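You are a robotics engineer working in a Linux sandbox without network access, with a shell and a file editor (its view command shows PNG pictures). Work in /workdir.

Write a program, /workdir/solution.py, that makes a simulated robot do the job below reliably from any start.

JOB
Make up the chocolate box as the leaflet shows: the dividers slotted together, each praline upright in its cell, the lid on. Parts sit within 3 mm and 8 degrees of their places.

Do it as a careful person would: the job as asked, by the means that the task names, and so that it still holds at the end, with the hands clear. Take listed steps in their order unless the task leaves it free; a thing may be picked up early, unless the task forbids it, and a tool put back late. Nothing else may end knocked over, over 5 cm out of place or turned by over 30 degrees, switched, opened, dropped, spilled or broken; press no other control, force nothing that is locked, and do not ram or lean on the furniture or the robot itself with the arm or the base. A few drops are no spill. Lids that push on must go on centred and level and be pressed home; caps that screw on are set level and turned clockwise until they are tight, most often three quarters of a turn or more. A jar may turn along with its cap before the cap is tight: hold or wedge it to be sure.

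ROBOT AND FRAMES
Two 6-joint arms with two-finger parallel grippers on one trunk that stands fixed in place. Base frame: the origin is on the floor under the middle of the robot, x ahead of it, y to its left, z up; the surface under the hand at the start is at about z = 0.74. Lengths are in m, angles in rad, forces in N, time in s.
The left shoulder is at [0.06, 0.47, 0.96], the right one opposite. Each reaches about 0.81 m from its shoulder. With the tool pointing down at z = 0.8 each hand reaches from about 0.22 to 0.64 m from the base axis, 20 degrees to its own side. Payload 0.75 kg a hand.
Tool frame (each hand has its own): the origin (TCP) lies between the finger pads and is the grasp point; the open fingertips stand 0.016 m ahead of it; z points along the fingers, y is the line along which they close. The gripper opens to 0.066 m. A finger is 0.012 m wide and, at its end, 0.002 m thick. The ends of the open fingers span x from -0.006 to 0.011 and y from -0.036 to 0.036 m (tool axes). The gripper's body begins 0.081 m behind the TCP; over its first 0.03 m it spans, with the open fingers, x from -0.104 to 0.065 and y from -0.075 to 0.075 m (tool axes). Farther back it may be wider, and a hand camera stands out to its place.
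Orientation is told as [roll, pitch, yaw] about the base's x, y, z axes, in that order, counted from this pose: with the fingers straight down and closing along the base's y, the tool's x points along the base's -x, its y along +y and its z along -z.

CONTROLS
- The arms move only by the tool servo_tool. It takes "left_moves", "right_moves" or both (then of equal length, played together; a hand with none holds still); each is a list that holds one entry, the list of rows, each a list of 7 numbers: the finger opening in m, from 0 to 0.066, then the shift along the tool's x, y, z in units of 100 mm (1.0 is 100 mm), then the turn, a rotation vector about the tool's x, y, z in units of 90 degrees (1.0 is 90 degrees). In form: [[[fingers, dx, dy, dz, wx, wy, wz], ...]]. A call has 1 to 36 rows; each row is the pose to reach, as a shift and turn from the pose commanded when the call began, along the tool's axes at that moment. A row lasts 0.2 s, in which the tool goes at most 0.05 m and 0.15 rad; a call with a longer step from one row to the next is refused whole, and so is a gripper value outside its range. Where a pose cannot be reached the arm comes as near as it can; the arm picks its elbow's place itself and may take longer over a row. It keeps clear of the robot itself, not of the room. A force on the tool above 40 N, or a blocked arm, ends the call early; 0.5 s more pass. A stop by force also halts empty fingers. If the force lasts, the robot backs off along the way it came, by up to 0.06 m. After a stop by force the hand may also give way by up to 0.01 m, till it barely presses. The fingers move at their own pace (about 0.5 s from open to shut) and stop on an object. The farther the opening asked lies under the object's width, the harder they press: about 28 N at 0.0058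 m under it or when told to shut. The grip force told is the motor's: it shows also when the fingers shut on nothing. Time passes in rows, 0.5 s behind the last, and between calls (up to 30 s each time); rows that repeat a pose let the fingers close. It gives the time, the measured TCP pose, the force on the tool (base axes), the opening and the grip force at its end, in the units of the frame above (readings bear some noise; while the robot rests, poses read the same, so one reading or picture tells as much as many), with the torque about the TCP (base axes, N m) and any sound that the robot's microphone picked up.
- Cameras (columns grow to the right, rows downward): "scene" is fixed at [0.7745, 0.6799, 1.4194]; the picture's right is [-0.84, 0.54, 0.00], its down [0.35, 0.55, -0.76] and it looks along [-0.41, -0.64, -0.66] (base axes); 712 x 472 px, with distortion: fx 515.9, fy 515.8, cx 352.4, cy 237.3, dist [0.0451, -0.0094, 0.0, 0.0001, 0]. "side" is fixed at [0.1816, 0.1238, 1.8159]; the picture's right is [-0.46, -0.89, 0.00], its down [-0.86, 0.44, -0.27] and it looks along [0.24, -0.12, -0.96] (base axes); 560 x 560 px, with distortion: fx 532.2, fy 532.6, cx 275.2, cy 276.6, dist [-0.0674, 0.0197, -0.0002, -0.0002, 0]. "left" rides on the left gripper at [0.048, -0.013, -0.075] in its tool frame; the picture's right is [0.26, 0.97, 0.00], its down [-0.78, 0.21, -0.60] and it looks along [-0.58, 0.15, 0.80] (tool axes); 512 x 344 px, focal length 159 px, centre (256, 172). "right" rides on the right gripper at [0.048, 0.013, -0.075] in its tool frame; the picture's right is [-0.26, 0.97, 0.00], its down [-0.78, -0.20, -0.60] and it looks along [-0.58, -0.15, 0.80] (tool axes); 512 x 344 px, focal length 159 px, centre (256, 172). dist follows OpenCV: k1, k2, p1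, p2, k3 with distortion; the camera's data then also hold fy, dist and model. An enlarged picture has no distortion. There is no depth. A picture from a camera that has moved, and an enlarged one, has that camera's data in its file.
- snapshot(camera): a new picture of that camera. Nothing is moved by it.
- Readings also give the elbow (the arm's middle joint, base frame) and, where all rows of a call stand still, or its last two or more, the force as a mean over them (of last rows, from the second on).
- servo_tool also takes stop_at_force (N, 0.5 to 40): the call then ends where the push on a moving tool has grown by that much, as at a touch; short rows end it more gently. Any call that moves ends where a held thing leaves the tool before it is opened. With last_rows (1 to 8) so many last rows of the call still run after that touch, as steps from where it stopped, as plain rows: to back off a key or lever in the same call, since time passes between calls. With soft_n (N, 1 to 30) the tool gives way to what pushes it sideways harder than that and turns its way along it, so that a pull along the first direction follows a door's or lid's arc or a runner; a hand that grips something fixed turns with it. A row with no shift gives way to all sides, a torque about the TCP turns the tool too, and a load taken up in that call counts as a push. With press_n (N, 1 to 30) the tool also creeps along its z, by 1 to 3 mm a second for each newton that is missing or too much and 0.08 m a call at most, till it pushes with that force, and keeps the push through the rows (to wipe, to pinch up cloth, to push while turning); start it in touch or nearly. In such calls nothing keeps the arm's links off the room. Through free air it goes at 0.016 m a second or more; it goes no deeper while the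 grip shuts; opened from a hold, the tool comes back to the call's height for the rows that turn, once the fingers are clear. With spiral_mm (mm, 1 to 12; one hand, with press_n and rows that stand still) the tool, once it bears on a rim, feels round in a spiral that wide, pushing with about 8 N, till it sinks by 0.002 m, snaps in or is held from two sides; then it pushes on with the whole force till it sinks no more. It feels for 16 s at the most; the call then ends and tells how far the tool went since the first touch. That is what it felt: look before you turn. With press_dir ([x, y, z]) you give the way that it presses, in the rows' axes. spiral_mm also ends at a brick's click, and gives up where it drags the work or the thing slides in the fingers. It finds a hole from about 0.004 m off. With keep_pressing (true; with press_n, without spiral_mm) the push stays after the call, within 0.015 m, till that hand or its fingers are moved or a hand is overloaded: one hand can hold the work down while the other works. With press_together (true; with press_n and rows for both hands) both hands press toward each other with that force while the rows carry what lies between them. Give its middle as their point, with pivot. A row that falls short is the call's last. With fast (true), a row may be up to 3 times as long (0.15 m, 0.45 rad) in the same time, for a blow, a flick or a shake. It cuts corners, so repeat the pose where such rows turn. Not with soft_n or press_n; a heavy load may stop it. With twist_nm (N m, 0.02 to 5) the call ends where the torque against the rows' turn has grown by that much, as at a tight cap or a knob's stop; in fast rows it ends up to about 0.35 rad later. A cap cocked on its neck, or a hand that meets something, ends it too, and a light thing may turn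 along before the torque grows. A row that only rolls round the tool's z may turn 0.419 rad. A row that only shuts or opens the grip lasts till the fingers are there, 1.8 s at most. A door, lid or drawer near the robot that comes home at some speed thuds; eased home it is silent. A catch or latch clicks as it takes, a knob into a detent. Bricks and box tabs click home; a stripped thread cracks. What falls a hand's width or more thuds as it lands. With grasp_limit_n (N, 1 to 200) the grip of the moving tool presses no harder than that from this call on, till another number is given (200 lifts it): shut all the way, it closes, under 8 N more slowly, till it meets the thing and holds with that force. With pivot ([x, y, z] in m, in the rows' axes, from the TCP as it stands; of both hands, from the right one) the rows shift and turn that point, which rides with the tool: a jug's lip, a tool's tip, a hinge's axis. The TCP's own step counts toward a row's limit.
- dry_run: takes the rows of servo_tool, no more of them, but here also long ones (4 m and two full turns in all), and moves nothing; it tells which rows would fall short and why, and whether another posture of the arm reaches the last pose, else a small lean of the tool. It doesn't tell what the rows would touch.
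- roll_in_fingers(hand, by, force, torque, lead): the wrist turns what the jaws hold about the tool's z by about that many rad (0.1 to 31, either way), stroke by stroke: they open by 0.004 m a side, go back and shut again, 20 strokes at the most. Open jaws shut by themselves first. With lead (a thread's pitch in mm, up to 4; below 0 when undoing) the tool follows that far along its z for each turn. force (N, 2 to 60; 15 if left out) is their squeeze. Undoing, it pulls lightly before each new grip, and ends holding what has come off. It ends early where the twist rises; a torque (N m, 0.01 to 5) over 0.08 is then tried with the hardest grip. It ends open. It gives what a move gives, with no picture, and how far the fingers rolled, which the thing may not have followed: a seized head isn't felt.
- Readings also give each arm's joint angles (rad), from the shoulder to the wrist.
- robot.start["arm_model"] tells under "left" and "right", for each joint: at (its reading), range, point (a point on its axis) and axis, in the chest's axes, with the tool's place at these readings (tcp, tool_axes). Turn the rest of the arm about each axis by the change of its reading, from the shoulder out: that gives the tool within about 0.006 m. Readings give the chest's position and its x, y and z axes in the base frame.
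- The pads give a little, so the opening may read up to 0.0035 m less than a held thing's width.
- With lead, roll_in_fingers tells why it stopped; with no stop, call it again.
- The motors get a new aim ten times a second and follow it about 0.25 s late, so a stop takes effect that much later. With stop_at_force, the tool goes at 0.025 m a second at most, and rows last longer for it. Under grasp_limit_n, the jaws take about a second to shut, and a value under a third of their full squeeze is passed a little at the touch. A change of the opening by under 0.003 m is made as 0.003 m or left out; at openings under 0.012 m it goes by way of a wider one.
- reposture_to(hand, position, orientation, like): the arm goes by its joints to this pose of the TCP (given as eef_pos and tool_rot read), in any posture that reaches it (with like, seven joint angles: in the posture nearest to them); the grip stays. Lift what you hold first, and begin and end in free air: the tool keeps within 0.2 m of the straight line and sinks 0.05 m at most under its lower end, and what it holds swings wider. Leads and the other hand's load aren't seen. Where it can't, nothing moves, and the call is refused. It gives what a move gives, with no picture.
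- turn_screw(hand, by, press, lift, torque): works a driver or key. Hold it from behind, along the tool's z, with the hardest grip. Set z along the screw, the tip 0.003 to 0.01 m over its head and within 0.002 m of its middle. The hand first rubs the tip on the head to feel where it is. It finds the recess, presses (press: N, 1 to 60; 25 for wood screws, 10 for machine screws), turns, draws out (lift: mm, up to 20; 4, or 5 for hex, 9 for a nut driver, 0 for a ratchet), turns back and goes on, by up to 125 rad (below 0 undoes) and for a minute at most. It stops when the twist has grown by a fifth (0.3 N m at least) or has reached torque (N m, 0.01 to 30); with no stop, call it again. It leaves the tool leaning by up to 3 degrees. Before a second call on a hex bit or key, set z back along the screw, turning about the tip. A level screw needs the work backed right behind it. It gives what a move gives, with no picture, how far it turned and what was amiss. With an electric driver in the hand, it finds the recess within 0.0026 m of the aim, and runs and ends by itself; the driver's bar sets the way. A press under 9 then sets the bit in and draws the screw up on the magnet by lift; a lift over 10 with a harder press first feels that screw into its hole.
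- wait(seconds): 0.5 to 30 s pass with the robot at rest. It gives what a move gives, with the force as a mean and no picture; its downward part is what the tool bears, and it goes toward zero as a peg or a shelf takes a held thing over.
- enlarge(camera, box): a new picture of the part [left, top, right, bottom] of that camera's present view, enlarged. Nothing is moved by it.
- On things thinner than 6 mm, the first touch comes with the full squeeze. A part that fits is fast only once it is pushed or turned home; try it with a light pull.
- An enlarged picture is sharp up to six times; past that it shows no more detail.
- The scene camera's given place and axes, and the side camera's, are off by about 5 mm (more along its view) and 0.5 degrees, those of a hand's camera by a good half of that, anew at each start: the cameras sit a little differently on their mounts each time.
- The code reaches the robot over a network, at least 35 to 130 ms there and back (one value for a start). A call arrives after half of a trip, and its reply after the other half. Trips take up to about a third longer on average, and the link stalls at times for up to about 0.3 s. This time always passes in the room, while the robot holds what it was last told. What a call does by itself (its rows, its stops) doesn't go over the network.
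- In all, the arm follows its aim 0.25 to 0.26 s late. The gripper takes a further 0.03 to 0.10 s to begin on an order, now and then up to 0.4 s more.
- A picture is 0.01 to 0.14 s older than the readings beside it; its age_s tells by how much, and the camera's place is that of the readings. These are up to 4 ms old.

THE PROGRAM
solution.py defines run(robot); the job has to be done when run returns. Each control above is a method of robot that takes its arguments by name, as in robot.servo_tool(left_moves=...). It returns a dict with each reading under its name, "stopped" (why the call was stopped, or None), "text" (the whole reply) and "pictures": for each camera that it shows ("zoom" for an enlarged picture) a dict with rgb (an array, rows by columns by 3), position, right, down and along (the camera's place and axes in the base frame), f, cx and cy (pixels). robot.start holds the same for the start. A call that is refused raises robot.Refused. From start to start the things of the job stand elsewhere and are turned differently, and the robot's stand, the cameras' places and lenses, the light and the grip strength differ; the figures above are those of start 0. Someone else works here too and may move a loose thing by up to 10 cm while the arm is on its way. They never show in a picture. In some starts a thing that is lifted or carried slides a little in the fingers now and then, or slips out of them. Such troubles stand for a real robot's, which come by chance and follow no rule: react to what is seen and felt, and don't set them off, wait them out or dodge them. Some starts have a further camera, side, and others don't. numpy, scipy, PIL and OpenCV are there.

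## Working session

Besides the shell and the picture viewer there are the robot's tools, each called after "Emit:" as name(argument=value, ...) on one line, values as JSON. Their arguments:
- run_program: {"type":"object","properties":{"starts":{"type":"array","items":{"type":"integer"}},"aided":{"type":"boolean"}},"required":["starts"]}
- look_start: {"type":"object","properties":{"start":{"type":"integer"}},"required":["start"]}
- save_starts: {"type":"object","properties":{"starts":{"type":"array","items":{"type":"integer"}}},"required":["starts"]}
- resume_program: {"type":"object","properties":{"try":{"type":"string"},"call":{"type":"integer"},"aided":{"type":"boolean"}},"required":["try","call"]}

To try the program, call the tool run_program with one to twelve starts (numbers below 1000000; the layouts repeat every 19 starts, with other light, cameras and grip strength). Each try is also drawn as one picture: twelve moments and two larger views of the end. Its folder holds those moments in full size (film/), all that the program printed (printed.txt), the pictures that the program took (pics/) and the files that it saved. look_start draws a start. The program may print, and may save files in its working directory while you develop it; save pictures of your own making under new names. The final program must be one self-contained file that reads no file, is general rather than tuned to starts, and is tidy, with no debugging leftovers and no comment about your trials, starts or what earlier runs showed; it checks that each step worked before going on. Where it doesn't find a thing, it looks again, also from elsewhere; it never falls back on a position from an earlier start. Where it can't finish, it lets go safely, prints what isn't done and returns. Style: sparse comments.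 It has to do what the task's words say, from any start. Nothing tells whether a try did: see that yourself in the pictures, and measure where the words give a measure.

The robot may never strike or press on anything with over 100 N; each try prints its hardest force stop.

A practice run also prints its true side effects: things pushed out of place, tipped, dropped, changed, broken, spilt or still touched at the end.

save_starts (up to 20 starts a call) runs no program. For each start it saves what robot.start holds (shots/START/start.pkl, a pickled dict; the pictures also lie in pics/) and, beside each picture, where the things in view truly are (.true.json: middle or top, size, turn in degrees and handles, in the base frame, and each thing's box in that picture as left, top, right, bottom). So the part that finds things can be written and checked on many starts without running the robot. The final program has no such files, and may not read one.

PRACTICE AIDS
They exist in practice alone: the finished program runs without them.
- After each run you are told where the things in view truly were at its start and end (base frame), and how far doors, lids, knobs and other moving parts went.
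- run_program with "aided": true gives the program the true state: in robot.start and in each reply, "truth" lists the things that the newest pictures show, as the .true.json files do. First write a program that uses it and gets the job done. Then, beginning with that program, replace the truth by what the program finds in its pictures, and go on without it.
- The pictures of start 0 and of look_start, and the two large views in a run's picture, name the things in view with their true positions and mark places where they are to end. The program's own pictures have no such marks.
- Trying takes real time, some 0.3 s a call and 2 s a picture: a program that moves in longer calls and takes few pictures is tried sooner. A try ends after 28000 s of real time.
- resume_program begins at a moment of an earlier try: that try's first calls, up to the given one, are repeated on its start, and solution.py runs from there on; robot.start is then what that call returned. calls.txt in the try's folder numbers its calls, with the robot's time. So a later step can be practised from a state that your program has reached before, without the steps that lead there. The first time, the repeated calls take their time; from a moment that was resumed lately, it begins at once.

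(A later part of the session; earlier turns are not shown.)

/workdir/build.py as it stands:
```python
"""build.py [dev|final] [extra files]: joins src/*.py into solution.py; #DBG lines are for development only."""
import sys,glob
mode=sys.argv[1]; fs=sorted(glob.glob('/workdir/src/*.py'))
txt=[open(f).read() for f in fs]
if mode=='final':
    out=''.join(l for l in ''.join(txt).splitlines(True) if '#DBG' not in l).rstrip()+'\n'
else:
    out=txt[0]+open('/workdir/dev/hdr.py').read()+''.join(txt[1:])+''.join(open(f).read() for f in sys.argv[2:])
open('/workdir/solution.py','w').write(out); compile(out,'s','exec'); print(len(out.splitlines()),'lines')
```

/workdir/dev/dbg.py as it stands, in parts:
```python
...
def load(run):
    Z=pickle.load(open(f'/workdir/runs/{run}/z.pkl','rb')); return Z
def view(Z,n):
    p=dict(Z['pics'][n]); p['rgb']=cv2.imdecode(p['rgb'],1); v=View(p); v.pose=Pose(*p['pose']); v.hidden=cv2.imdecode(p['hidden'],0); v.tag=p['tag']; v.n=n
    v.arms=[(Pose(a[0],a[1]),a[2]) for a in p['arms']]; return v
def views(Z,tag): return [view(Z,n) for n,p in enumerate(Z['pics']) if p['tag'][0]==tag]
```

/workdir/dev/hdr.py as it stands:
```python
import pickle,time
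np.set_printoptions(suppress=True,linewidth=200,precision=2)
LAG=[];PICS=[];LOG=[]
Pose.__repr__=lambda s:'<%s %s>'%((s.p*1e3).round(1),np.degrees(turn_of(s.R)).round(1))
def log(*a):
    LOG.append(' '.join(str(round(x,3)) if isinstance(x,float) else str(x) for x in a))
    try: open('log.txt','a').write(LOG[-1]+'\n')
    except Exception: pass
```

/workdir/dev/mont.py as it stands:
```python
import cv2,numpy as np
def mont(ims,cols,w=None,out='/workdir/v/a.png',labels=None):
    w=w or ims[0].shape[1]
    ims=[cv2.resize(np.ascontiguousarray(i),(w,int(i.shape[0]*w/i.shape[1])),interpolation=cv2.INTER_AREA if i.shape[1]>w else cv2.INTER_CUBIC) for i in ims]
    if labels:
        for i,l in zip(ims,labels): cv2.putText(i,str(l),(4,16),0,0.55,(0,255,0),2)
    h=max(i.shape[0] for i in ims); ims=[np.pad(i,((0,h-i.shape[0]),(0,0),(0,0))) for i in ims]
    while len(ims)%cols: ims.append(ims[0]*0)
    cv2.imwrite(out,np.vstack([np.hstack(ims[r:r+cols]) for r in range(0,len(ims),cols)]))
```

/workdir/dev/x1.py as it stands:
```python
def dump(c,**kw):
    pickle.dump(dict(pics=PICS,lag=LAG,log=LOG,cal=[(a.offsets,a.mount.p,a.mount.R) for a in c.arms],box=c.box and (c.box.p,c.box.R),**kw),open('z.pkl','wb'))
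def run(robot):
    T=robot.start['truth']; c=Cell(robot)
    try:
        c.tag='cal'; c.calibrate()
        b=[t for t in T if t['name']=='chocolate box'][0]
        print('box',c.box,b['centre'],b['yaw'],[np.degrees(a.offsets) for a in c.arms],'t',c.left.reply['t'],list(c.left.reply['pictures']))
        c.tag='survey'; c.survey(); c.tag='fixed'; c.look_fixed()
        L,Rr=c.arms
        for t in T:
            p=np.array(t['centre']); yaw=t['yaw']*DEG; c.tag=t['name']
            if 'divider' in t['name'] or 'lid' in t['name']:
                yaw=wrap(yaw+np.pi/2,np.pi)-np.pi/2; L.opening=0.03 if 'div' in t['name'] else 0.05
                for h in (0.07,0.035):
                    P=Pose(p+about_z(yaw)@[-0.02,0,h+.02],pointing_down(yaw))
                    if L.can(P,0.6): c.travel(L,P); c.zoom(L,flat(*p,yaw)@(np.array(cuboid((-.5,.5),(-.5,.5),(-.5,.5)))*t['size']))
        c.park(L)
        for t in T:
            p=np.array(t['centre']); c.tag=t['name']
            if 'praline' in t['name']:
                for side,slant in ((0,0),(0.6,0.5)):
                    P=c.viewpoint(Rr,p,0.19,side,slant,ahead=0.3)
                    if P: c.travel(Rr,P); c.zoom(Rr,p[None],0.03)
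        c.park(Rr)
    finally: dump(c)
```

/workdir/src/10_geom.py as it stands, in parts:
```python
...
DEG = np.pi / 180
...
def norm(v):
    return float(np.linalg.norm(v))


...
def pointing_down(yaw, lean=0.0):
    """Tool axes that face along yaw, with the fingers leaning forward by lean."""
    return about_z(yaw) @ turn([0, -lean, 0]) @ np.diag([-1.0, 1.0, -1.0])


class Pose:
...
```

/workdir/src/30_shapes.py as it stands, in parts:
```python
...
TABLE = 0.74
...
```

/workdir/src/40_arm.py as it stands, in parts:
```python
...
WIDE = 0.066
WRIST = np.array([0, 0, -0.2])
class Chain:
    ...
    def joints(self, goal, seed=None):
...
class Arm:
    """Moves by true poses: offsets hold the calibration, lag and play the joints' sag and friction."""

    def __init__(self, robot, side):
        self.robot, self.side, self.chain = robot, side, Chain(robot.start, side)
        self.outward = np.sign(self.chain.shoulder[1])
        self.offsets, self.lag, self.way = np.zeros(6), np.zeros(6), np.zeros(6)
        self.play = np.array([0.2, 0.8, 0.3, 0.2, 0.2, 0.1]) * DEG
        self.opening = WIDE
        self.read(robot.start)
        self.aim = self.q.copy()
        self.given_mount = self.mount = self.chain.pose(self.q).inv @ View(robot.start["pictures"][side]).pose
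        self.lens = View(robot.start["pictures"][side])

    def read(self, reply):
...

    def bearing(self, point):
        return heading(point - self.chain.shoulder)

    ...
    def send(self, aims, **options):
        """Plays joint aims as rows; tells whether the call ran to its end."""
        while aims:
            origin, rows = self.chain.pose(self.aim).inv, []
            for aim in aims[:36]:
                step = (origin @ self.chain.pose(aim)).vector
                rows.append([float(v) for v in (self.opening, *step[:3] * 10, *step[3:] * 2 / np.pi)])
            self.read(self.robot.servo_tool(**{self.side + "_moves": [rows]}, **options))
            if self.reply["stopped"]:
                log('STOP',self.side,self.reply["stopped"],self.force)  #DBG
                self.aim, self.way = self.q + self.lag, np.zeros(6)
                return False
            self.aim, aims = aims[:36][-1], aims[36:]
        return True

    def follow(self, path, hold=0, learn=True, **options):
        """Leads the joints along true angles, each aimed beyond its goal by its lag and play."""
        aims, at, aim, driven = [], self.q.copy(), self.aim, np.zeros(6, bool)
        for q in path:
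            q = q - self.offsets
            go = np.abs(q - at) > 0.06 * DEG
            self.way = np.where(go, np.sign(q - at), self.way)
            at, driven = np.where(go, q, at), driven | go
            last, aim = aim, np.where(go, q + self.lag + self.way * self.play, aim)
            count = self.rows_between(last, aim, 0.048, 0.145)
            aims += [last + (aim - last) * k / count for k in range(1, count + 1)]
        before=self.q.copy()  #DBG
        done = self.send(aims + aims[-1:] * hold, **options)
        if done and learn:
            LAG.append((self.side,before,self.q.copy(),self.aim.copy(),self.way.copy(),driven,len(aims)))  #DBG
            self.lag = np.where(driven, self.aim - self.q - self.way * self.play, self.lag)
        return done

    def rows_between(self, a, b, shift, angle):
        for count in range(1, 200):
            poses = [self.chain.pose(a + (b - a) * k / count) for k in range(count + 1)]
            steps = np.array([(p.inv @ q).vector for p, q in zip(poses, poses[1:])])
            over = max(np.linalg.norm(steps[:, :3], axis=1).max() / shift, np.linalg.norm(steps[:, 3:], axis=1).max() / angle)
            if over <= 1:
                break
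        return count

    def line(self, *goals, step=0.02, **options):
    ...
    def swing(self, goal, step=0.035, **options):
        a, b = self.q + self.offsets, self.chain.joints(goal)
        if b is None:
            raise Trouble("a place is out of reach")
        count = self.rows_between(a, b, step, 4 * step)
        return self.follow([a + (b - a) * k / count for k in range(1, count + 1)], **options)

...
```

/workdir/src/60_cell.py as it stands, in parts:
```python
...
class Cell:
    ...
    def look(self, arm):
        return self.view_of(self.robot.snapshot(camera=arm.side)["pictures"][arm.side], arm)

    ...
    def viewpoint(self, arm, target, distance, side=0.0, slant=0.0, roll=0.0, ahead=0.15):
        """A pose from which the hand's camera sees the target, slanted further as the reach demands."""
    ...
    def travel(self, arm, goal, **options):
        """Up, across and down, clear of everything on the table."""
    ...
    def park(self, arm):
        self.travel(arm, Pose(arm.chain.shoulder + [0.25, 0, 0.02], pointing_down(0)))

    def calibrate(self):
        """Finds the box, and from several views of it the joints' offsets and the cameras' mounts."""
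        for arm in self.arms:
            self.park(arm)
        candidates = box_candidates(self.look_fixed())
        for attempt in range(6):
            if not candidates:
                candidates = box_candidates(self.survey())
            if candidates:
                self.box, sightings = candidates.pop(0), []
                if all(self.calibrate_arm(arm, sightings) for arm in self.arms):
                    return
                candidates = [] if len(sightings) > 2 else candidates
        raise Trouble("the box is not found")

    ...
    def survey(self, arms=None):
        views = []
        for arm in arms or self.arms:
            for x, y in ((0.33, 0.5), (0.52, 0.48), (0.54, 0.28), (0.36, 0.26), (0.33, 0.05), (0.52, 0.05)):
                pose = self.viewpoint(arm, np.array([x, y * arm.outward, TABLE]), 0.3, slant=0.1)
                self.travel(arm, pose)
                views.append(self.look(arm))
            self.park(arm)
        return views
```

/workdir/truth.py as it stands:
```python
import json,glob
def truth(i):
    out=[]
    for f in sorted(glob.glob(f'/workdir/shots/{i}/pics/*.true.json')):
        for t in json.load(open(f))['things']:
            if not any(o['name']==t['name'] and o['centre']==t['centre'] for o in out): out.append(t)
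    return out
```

View /workdir/v/a.png

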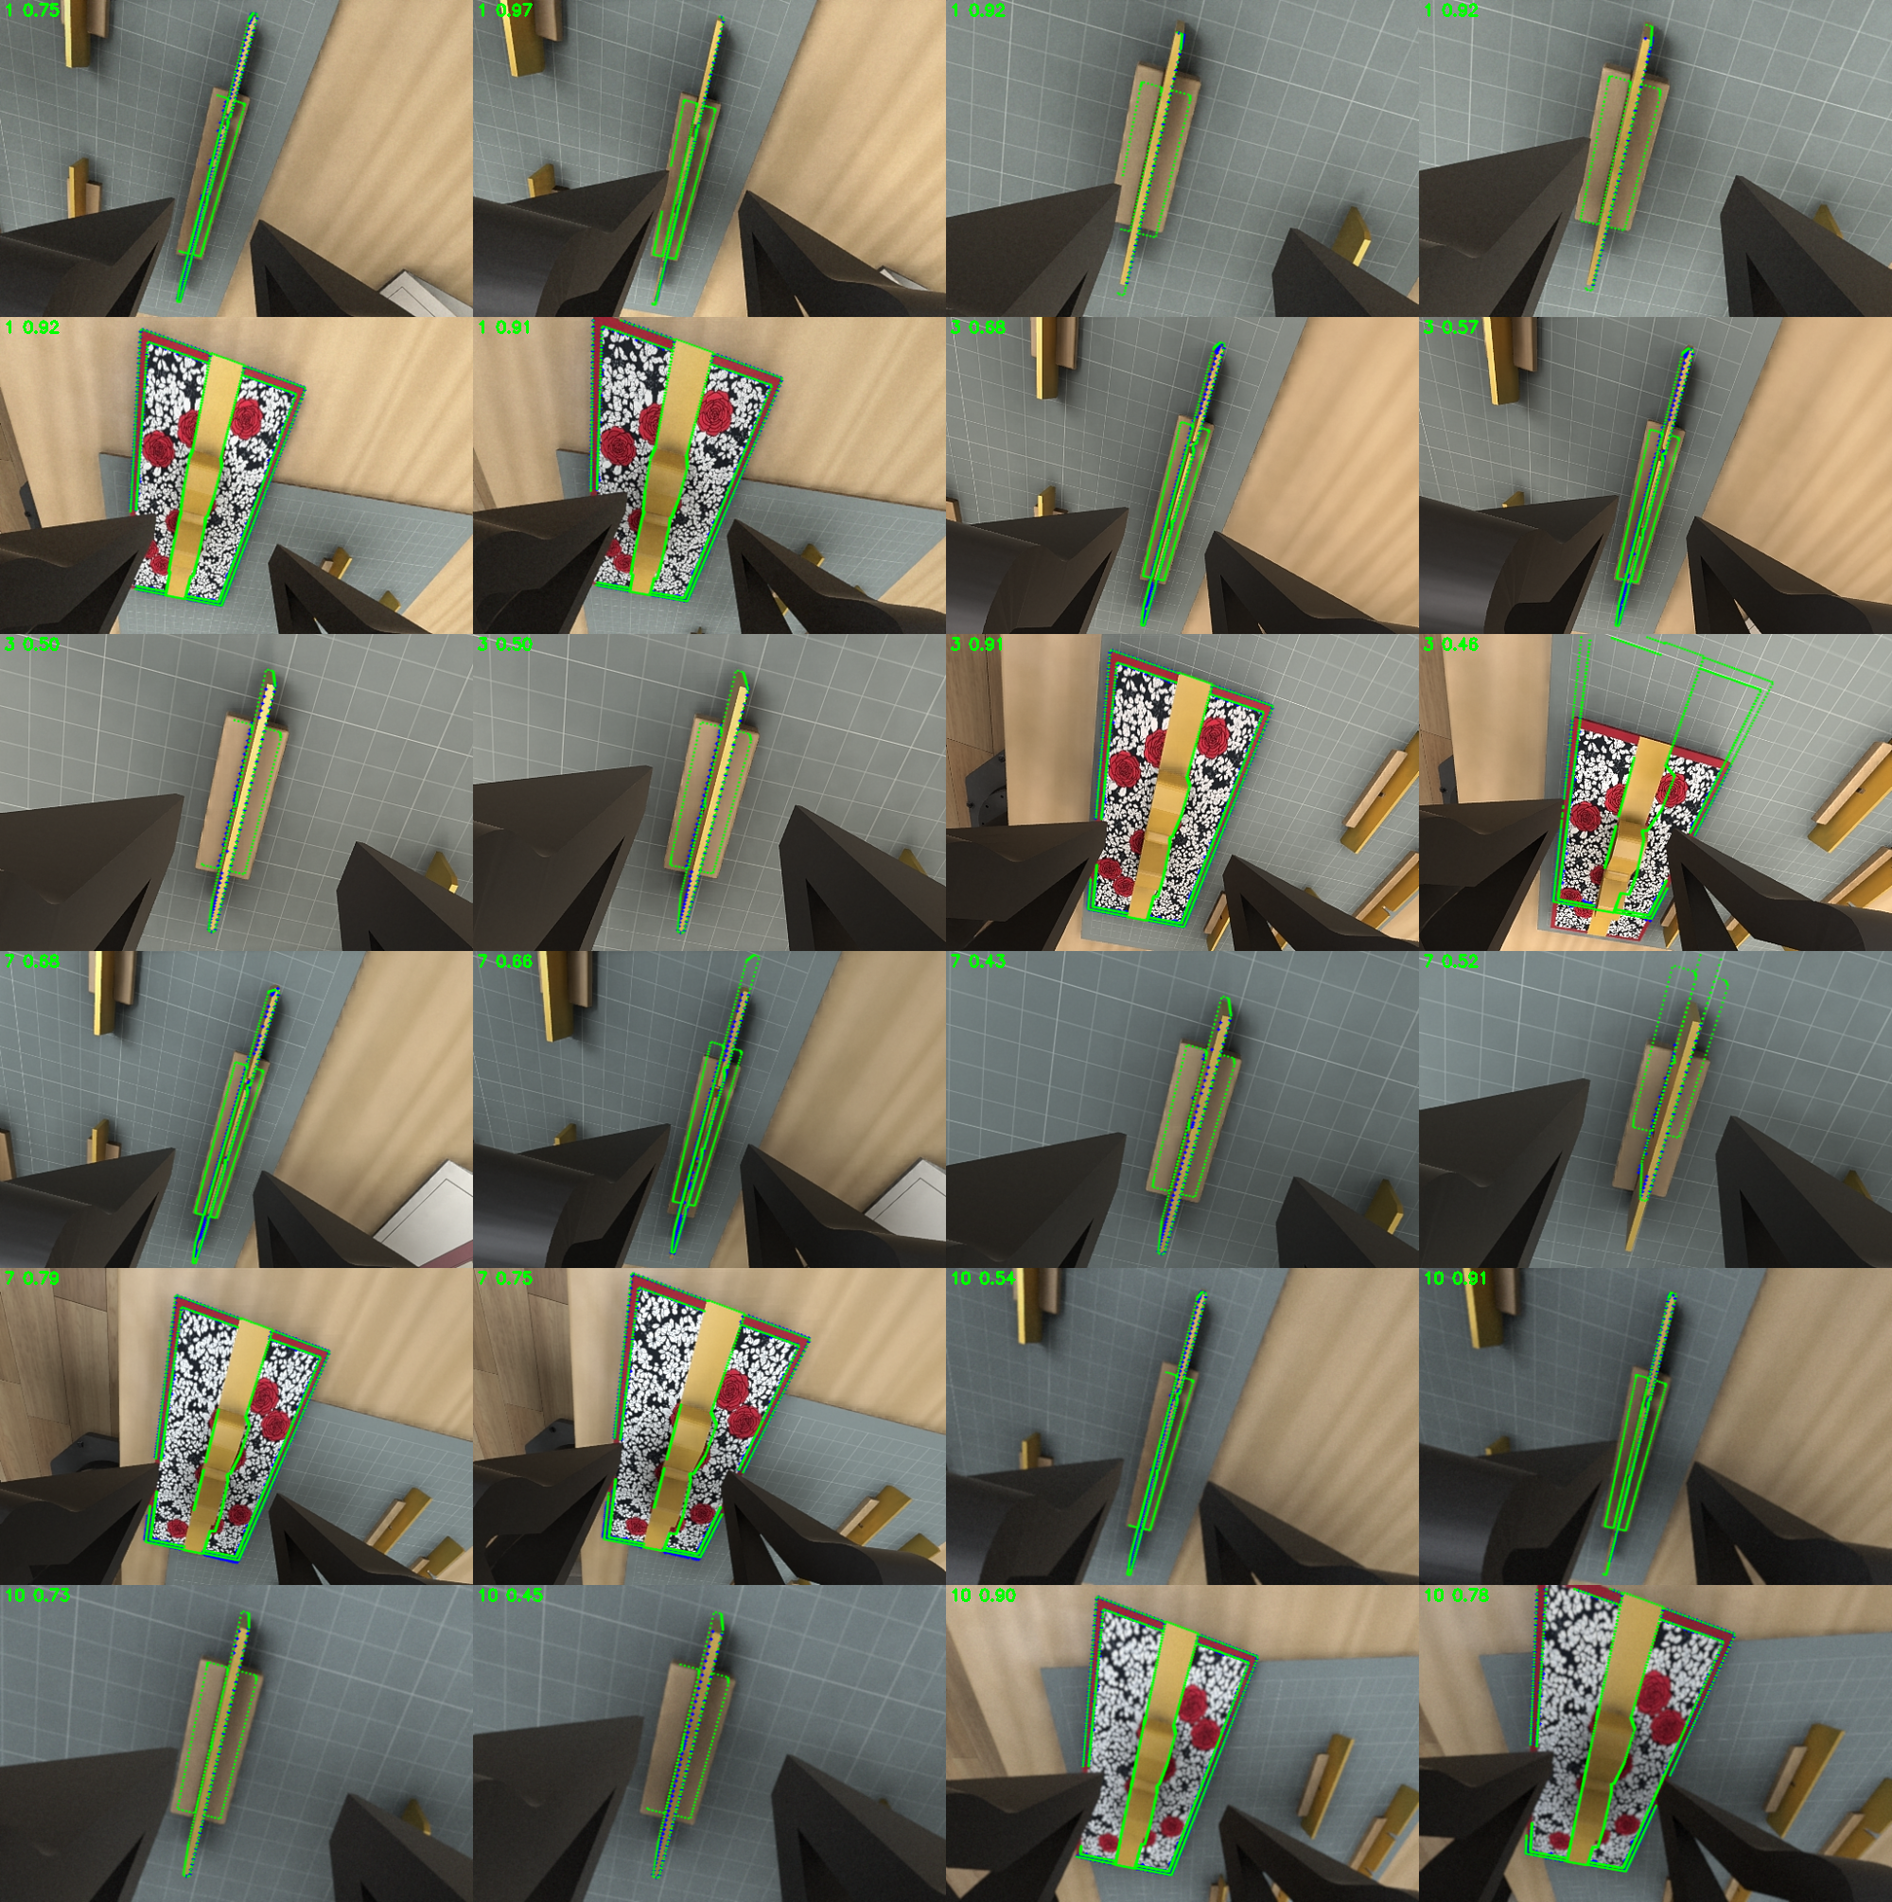

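```bash
cd /workdir/dev; cat > u6.py <<'E'
from dbg import *
IM=[];lab=[]
for st in (1,3,7,10):
    Z=load(f'008_start{st}')
    for n,p in enumerate(Z['pics']):
        if 'praline' in p['tag'][0]:
            v=view(Z,n); IM.append(v.rgb.astype(np.uint8)[22:322,106:406,::-1]); lab.append(f'{st} {n} {p["tag"][0][:4]}')
mont(IM,10,w=196,labels=lab)
E
python3 u6.py
```

```text
(no output)
```

View /workdir/v/a.png

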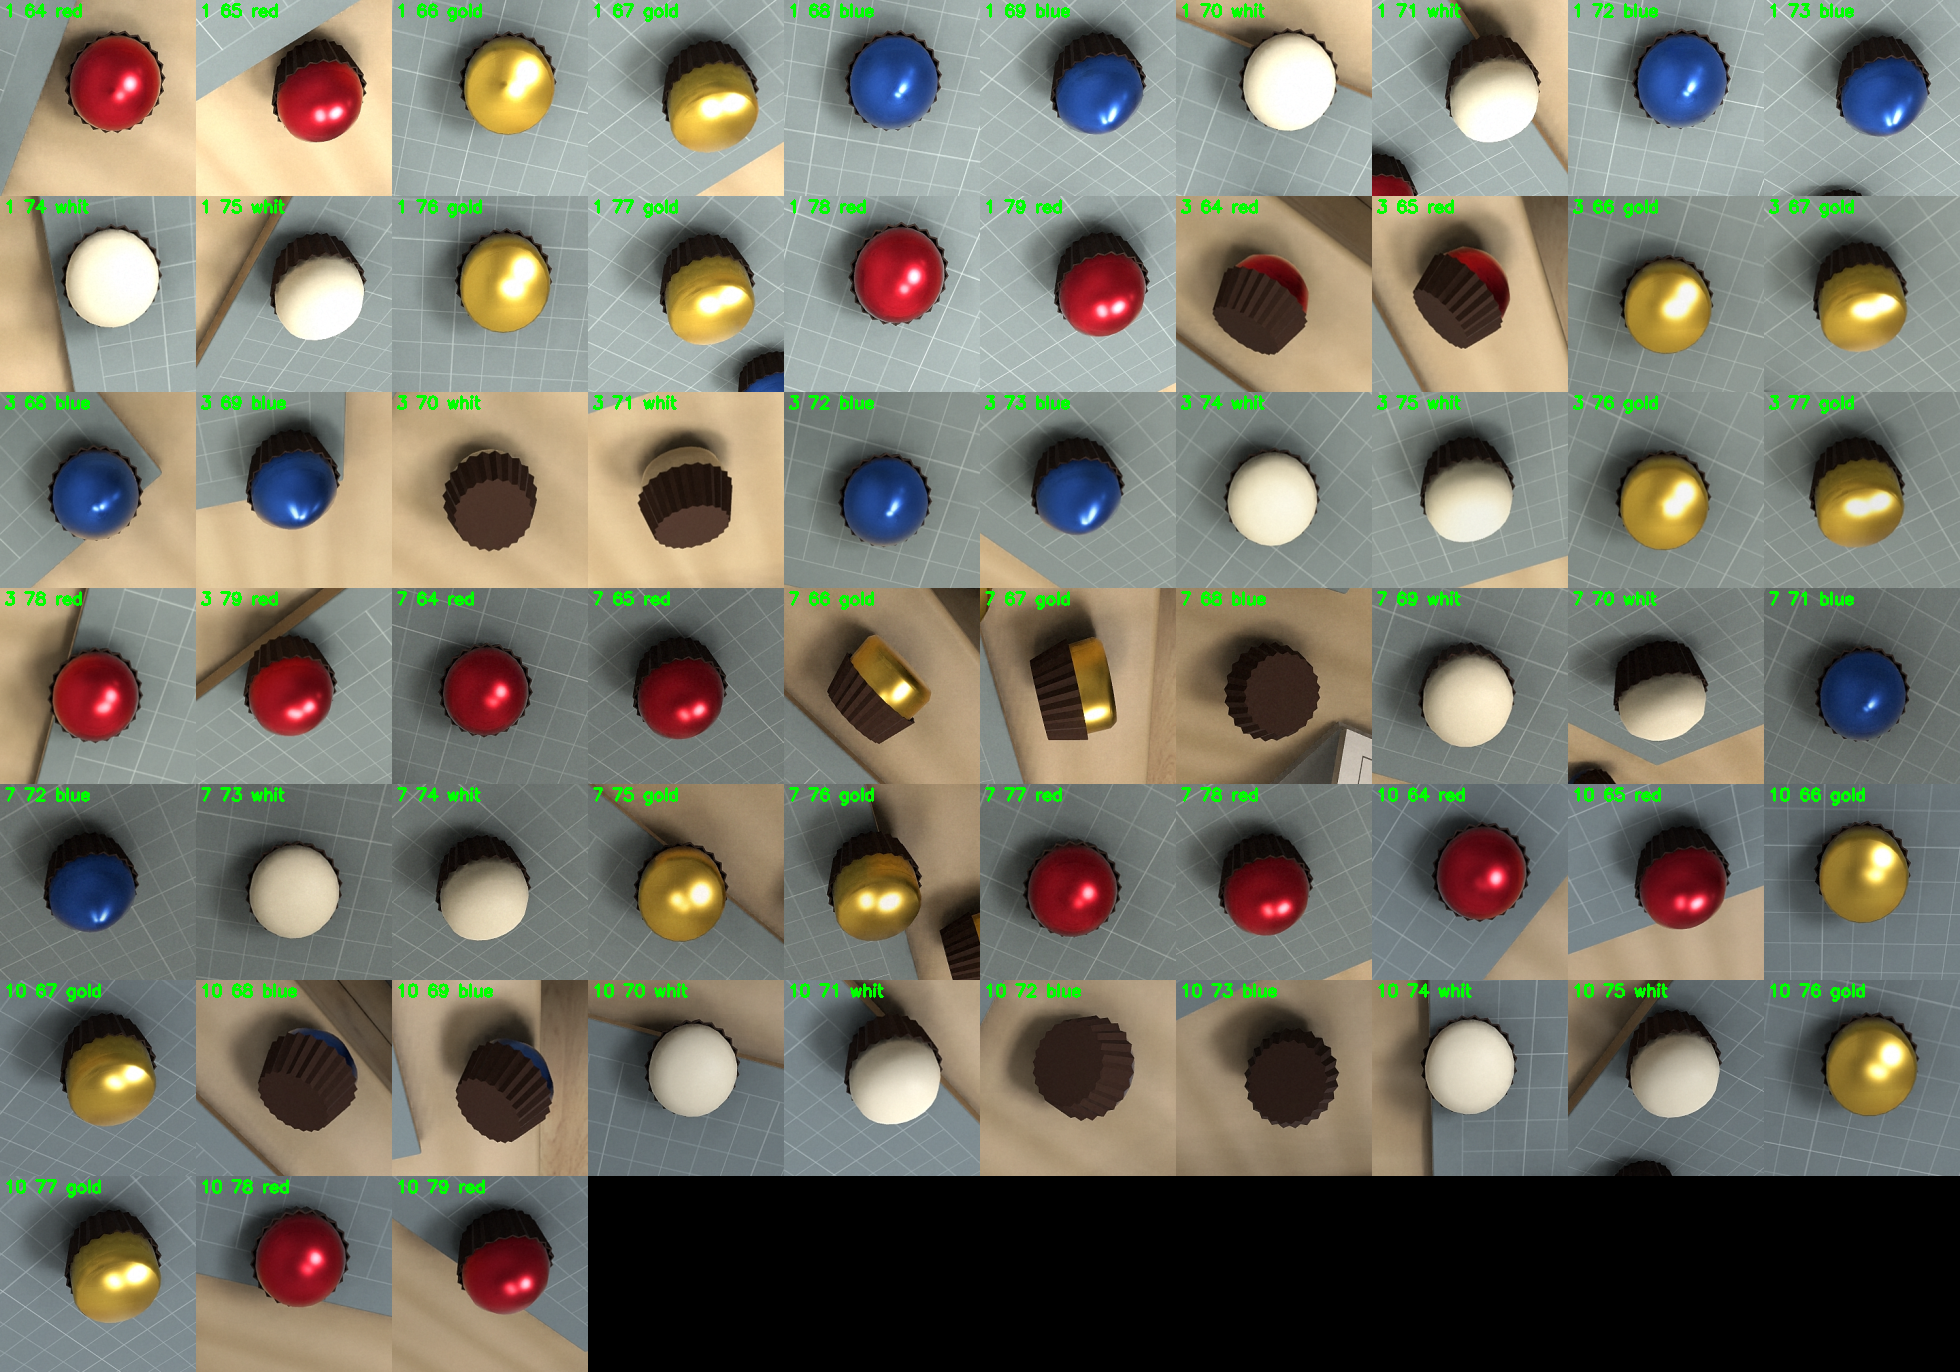

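```bash
cd /workdir && python3 - <<'E'
s=open('src/40_arm.py').read()
s=s.replace('''    """Moves by true poses: offsets hold the calibration, lag and play the joints' sag and friction."""''','''    """Moves by true poses: offsets hold the calibration; the aim leads each joint by its sag and friction."""''')
a=s.index("        self.offsets, self.lag, self.way"); b=s.index("        self.given_mount")
s=s[:a]+'''        self.offsets, self.way, self.usual, self.latest = np.zeros((4, 6))
        self.opening = WIDE
        self.read(robot.start)
        self.aim = self.q + self.lead(self.q, self.way)
'''+s[b:]
s=s.replace('''    def bearing(self''','''    def lead(self, q, way):
        out = norm((self.chain.pose(q) @ WRIST - self.chain.shoulder)[:2]) - 0.4
        sag = np.array([0, -0.75 - 3 * out, -0.4, 0, 0, 0])
        friction = np.array([0.04, 0.75 + 1.5 * out, 0.45, 0.15, 0.25, 0.2])
        return (sag + way * friction) * DEG

    def bearing(self''')
s=s.replace("self.aim, self.way = self.q + self.lag, np.zeros(6)","self.way = np.zeros(6)\n                self.aim = self.q + self.lead(self.q, self.way)")
a=s.index("    def follow("); b=s.index("    def rows_between")
s=s[:a]+'''    def follow(self, path, hold=0, learn=True, **options):
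        """Leads the joints along true angles and learns how far they stay behind."""
        aims, aim, at, first_way = [], self.aim, self.q.copy(), self.way
        for q in path:
            q = q - self.offsets
            go = np.abs(q - at) > 0.06 * DEG
            self.way, at = np.where(go, np.sign(q - at), self.way), np.where(go, q, at)
            fresh = (self.way == first_way) * np.exp(-np.abs(q - self.q) / (4 * DEG))
            extra = self.usual + fresh * (self.latest - self.usual)
            last, aim = aim, np.where(go, q + self.lead(q, self.way) + extra, aim)
            count = self.rows_between(last, aim, 0.048, 0.145)
            aims += [last + (aim - last) * k / count for k in range(1, count + 1)]
        before, driven = self.q, aim != self.aim
        done = self.send(aims + aims[-1:] * hold, **options)
        if done:
            self.latest = self.aim - self.q - self.lead(self.q, self.way)
            LAG.append((self.side,before,self.q.copy(),self.aim.copy(),self.way.copy(),driven,len(aims),q,self.latest))  #DBG
            if learn:
                self.usual = self.usual + 0.25 * (np.abs(self.q - before) > 0.5 * DEG) * (self.latest - self.usual)
        return done

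'''+s[b:]
s=s.replace("        before, driven = self.q, aim != self.aim\n","        before = self.q\n        driven = aim != self.aim  #DBG\n")
open('src/40_arm.py','w').write(s)
s=open('src/60_cell.py').read()
a=s.index("            for x, y in ((0.33"); b=s.index("            self.park(arm)\n        return views")
s=s[:a]+'''            for x, y in ((0.3, 0.52), (0.5, 0.52), (0.54, 0.28), (0.4, 0.36), (0.26, 0.28), (0.3, 0.06), (0.52, 0.05)):
                pose = self.viewpoint(arm, np.array([x, y * arm.outward, TABLE]), 0.3)
                if pose:
                    self.travel(arm, pose)
                    views.append(self.look(arm))
'''+s[b:]
open('src/60_cell.py','w').write(s)
s=open('dev/x1.py').read()
s=s.replace("dump(c)\n","dump(c,truth=T)\n").replace("for h in (0.07,0.035):","for h in (0.035,):")
s=s.replace("        c.park(Rr)\n    finally","""        c.park(Rr)
        P=Pose([0.35,0.3,0.9],pointing_down(-0.5)); L.swing(P); log('pre',L.pose)
        A=L.chain.pose(L.aim); r=robot.reposture_to(hand='left',position=list(A.p+[0,0,0.02]),orientation=list(Rotation.from_matrix(A.R@pointing_down(0)).as_euler('xyz')),like=list(L.reply['left_joint angles'])); L.read(r); L.aim=L.chain.joints(A+[0,0,0.02],L.aim); log('rep',np.degrees(L.aim-L.q),r['t'])
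        for k in range(3):
            L.line(L.pose+[0,0,-0.01]); log('down',np.degrees(L.latest))
    finally""")
open('dev/x1.py','w').write(s)
E
python3 build.py dev dev/x1.py
```

```text
804 lines
```

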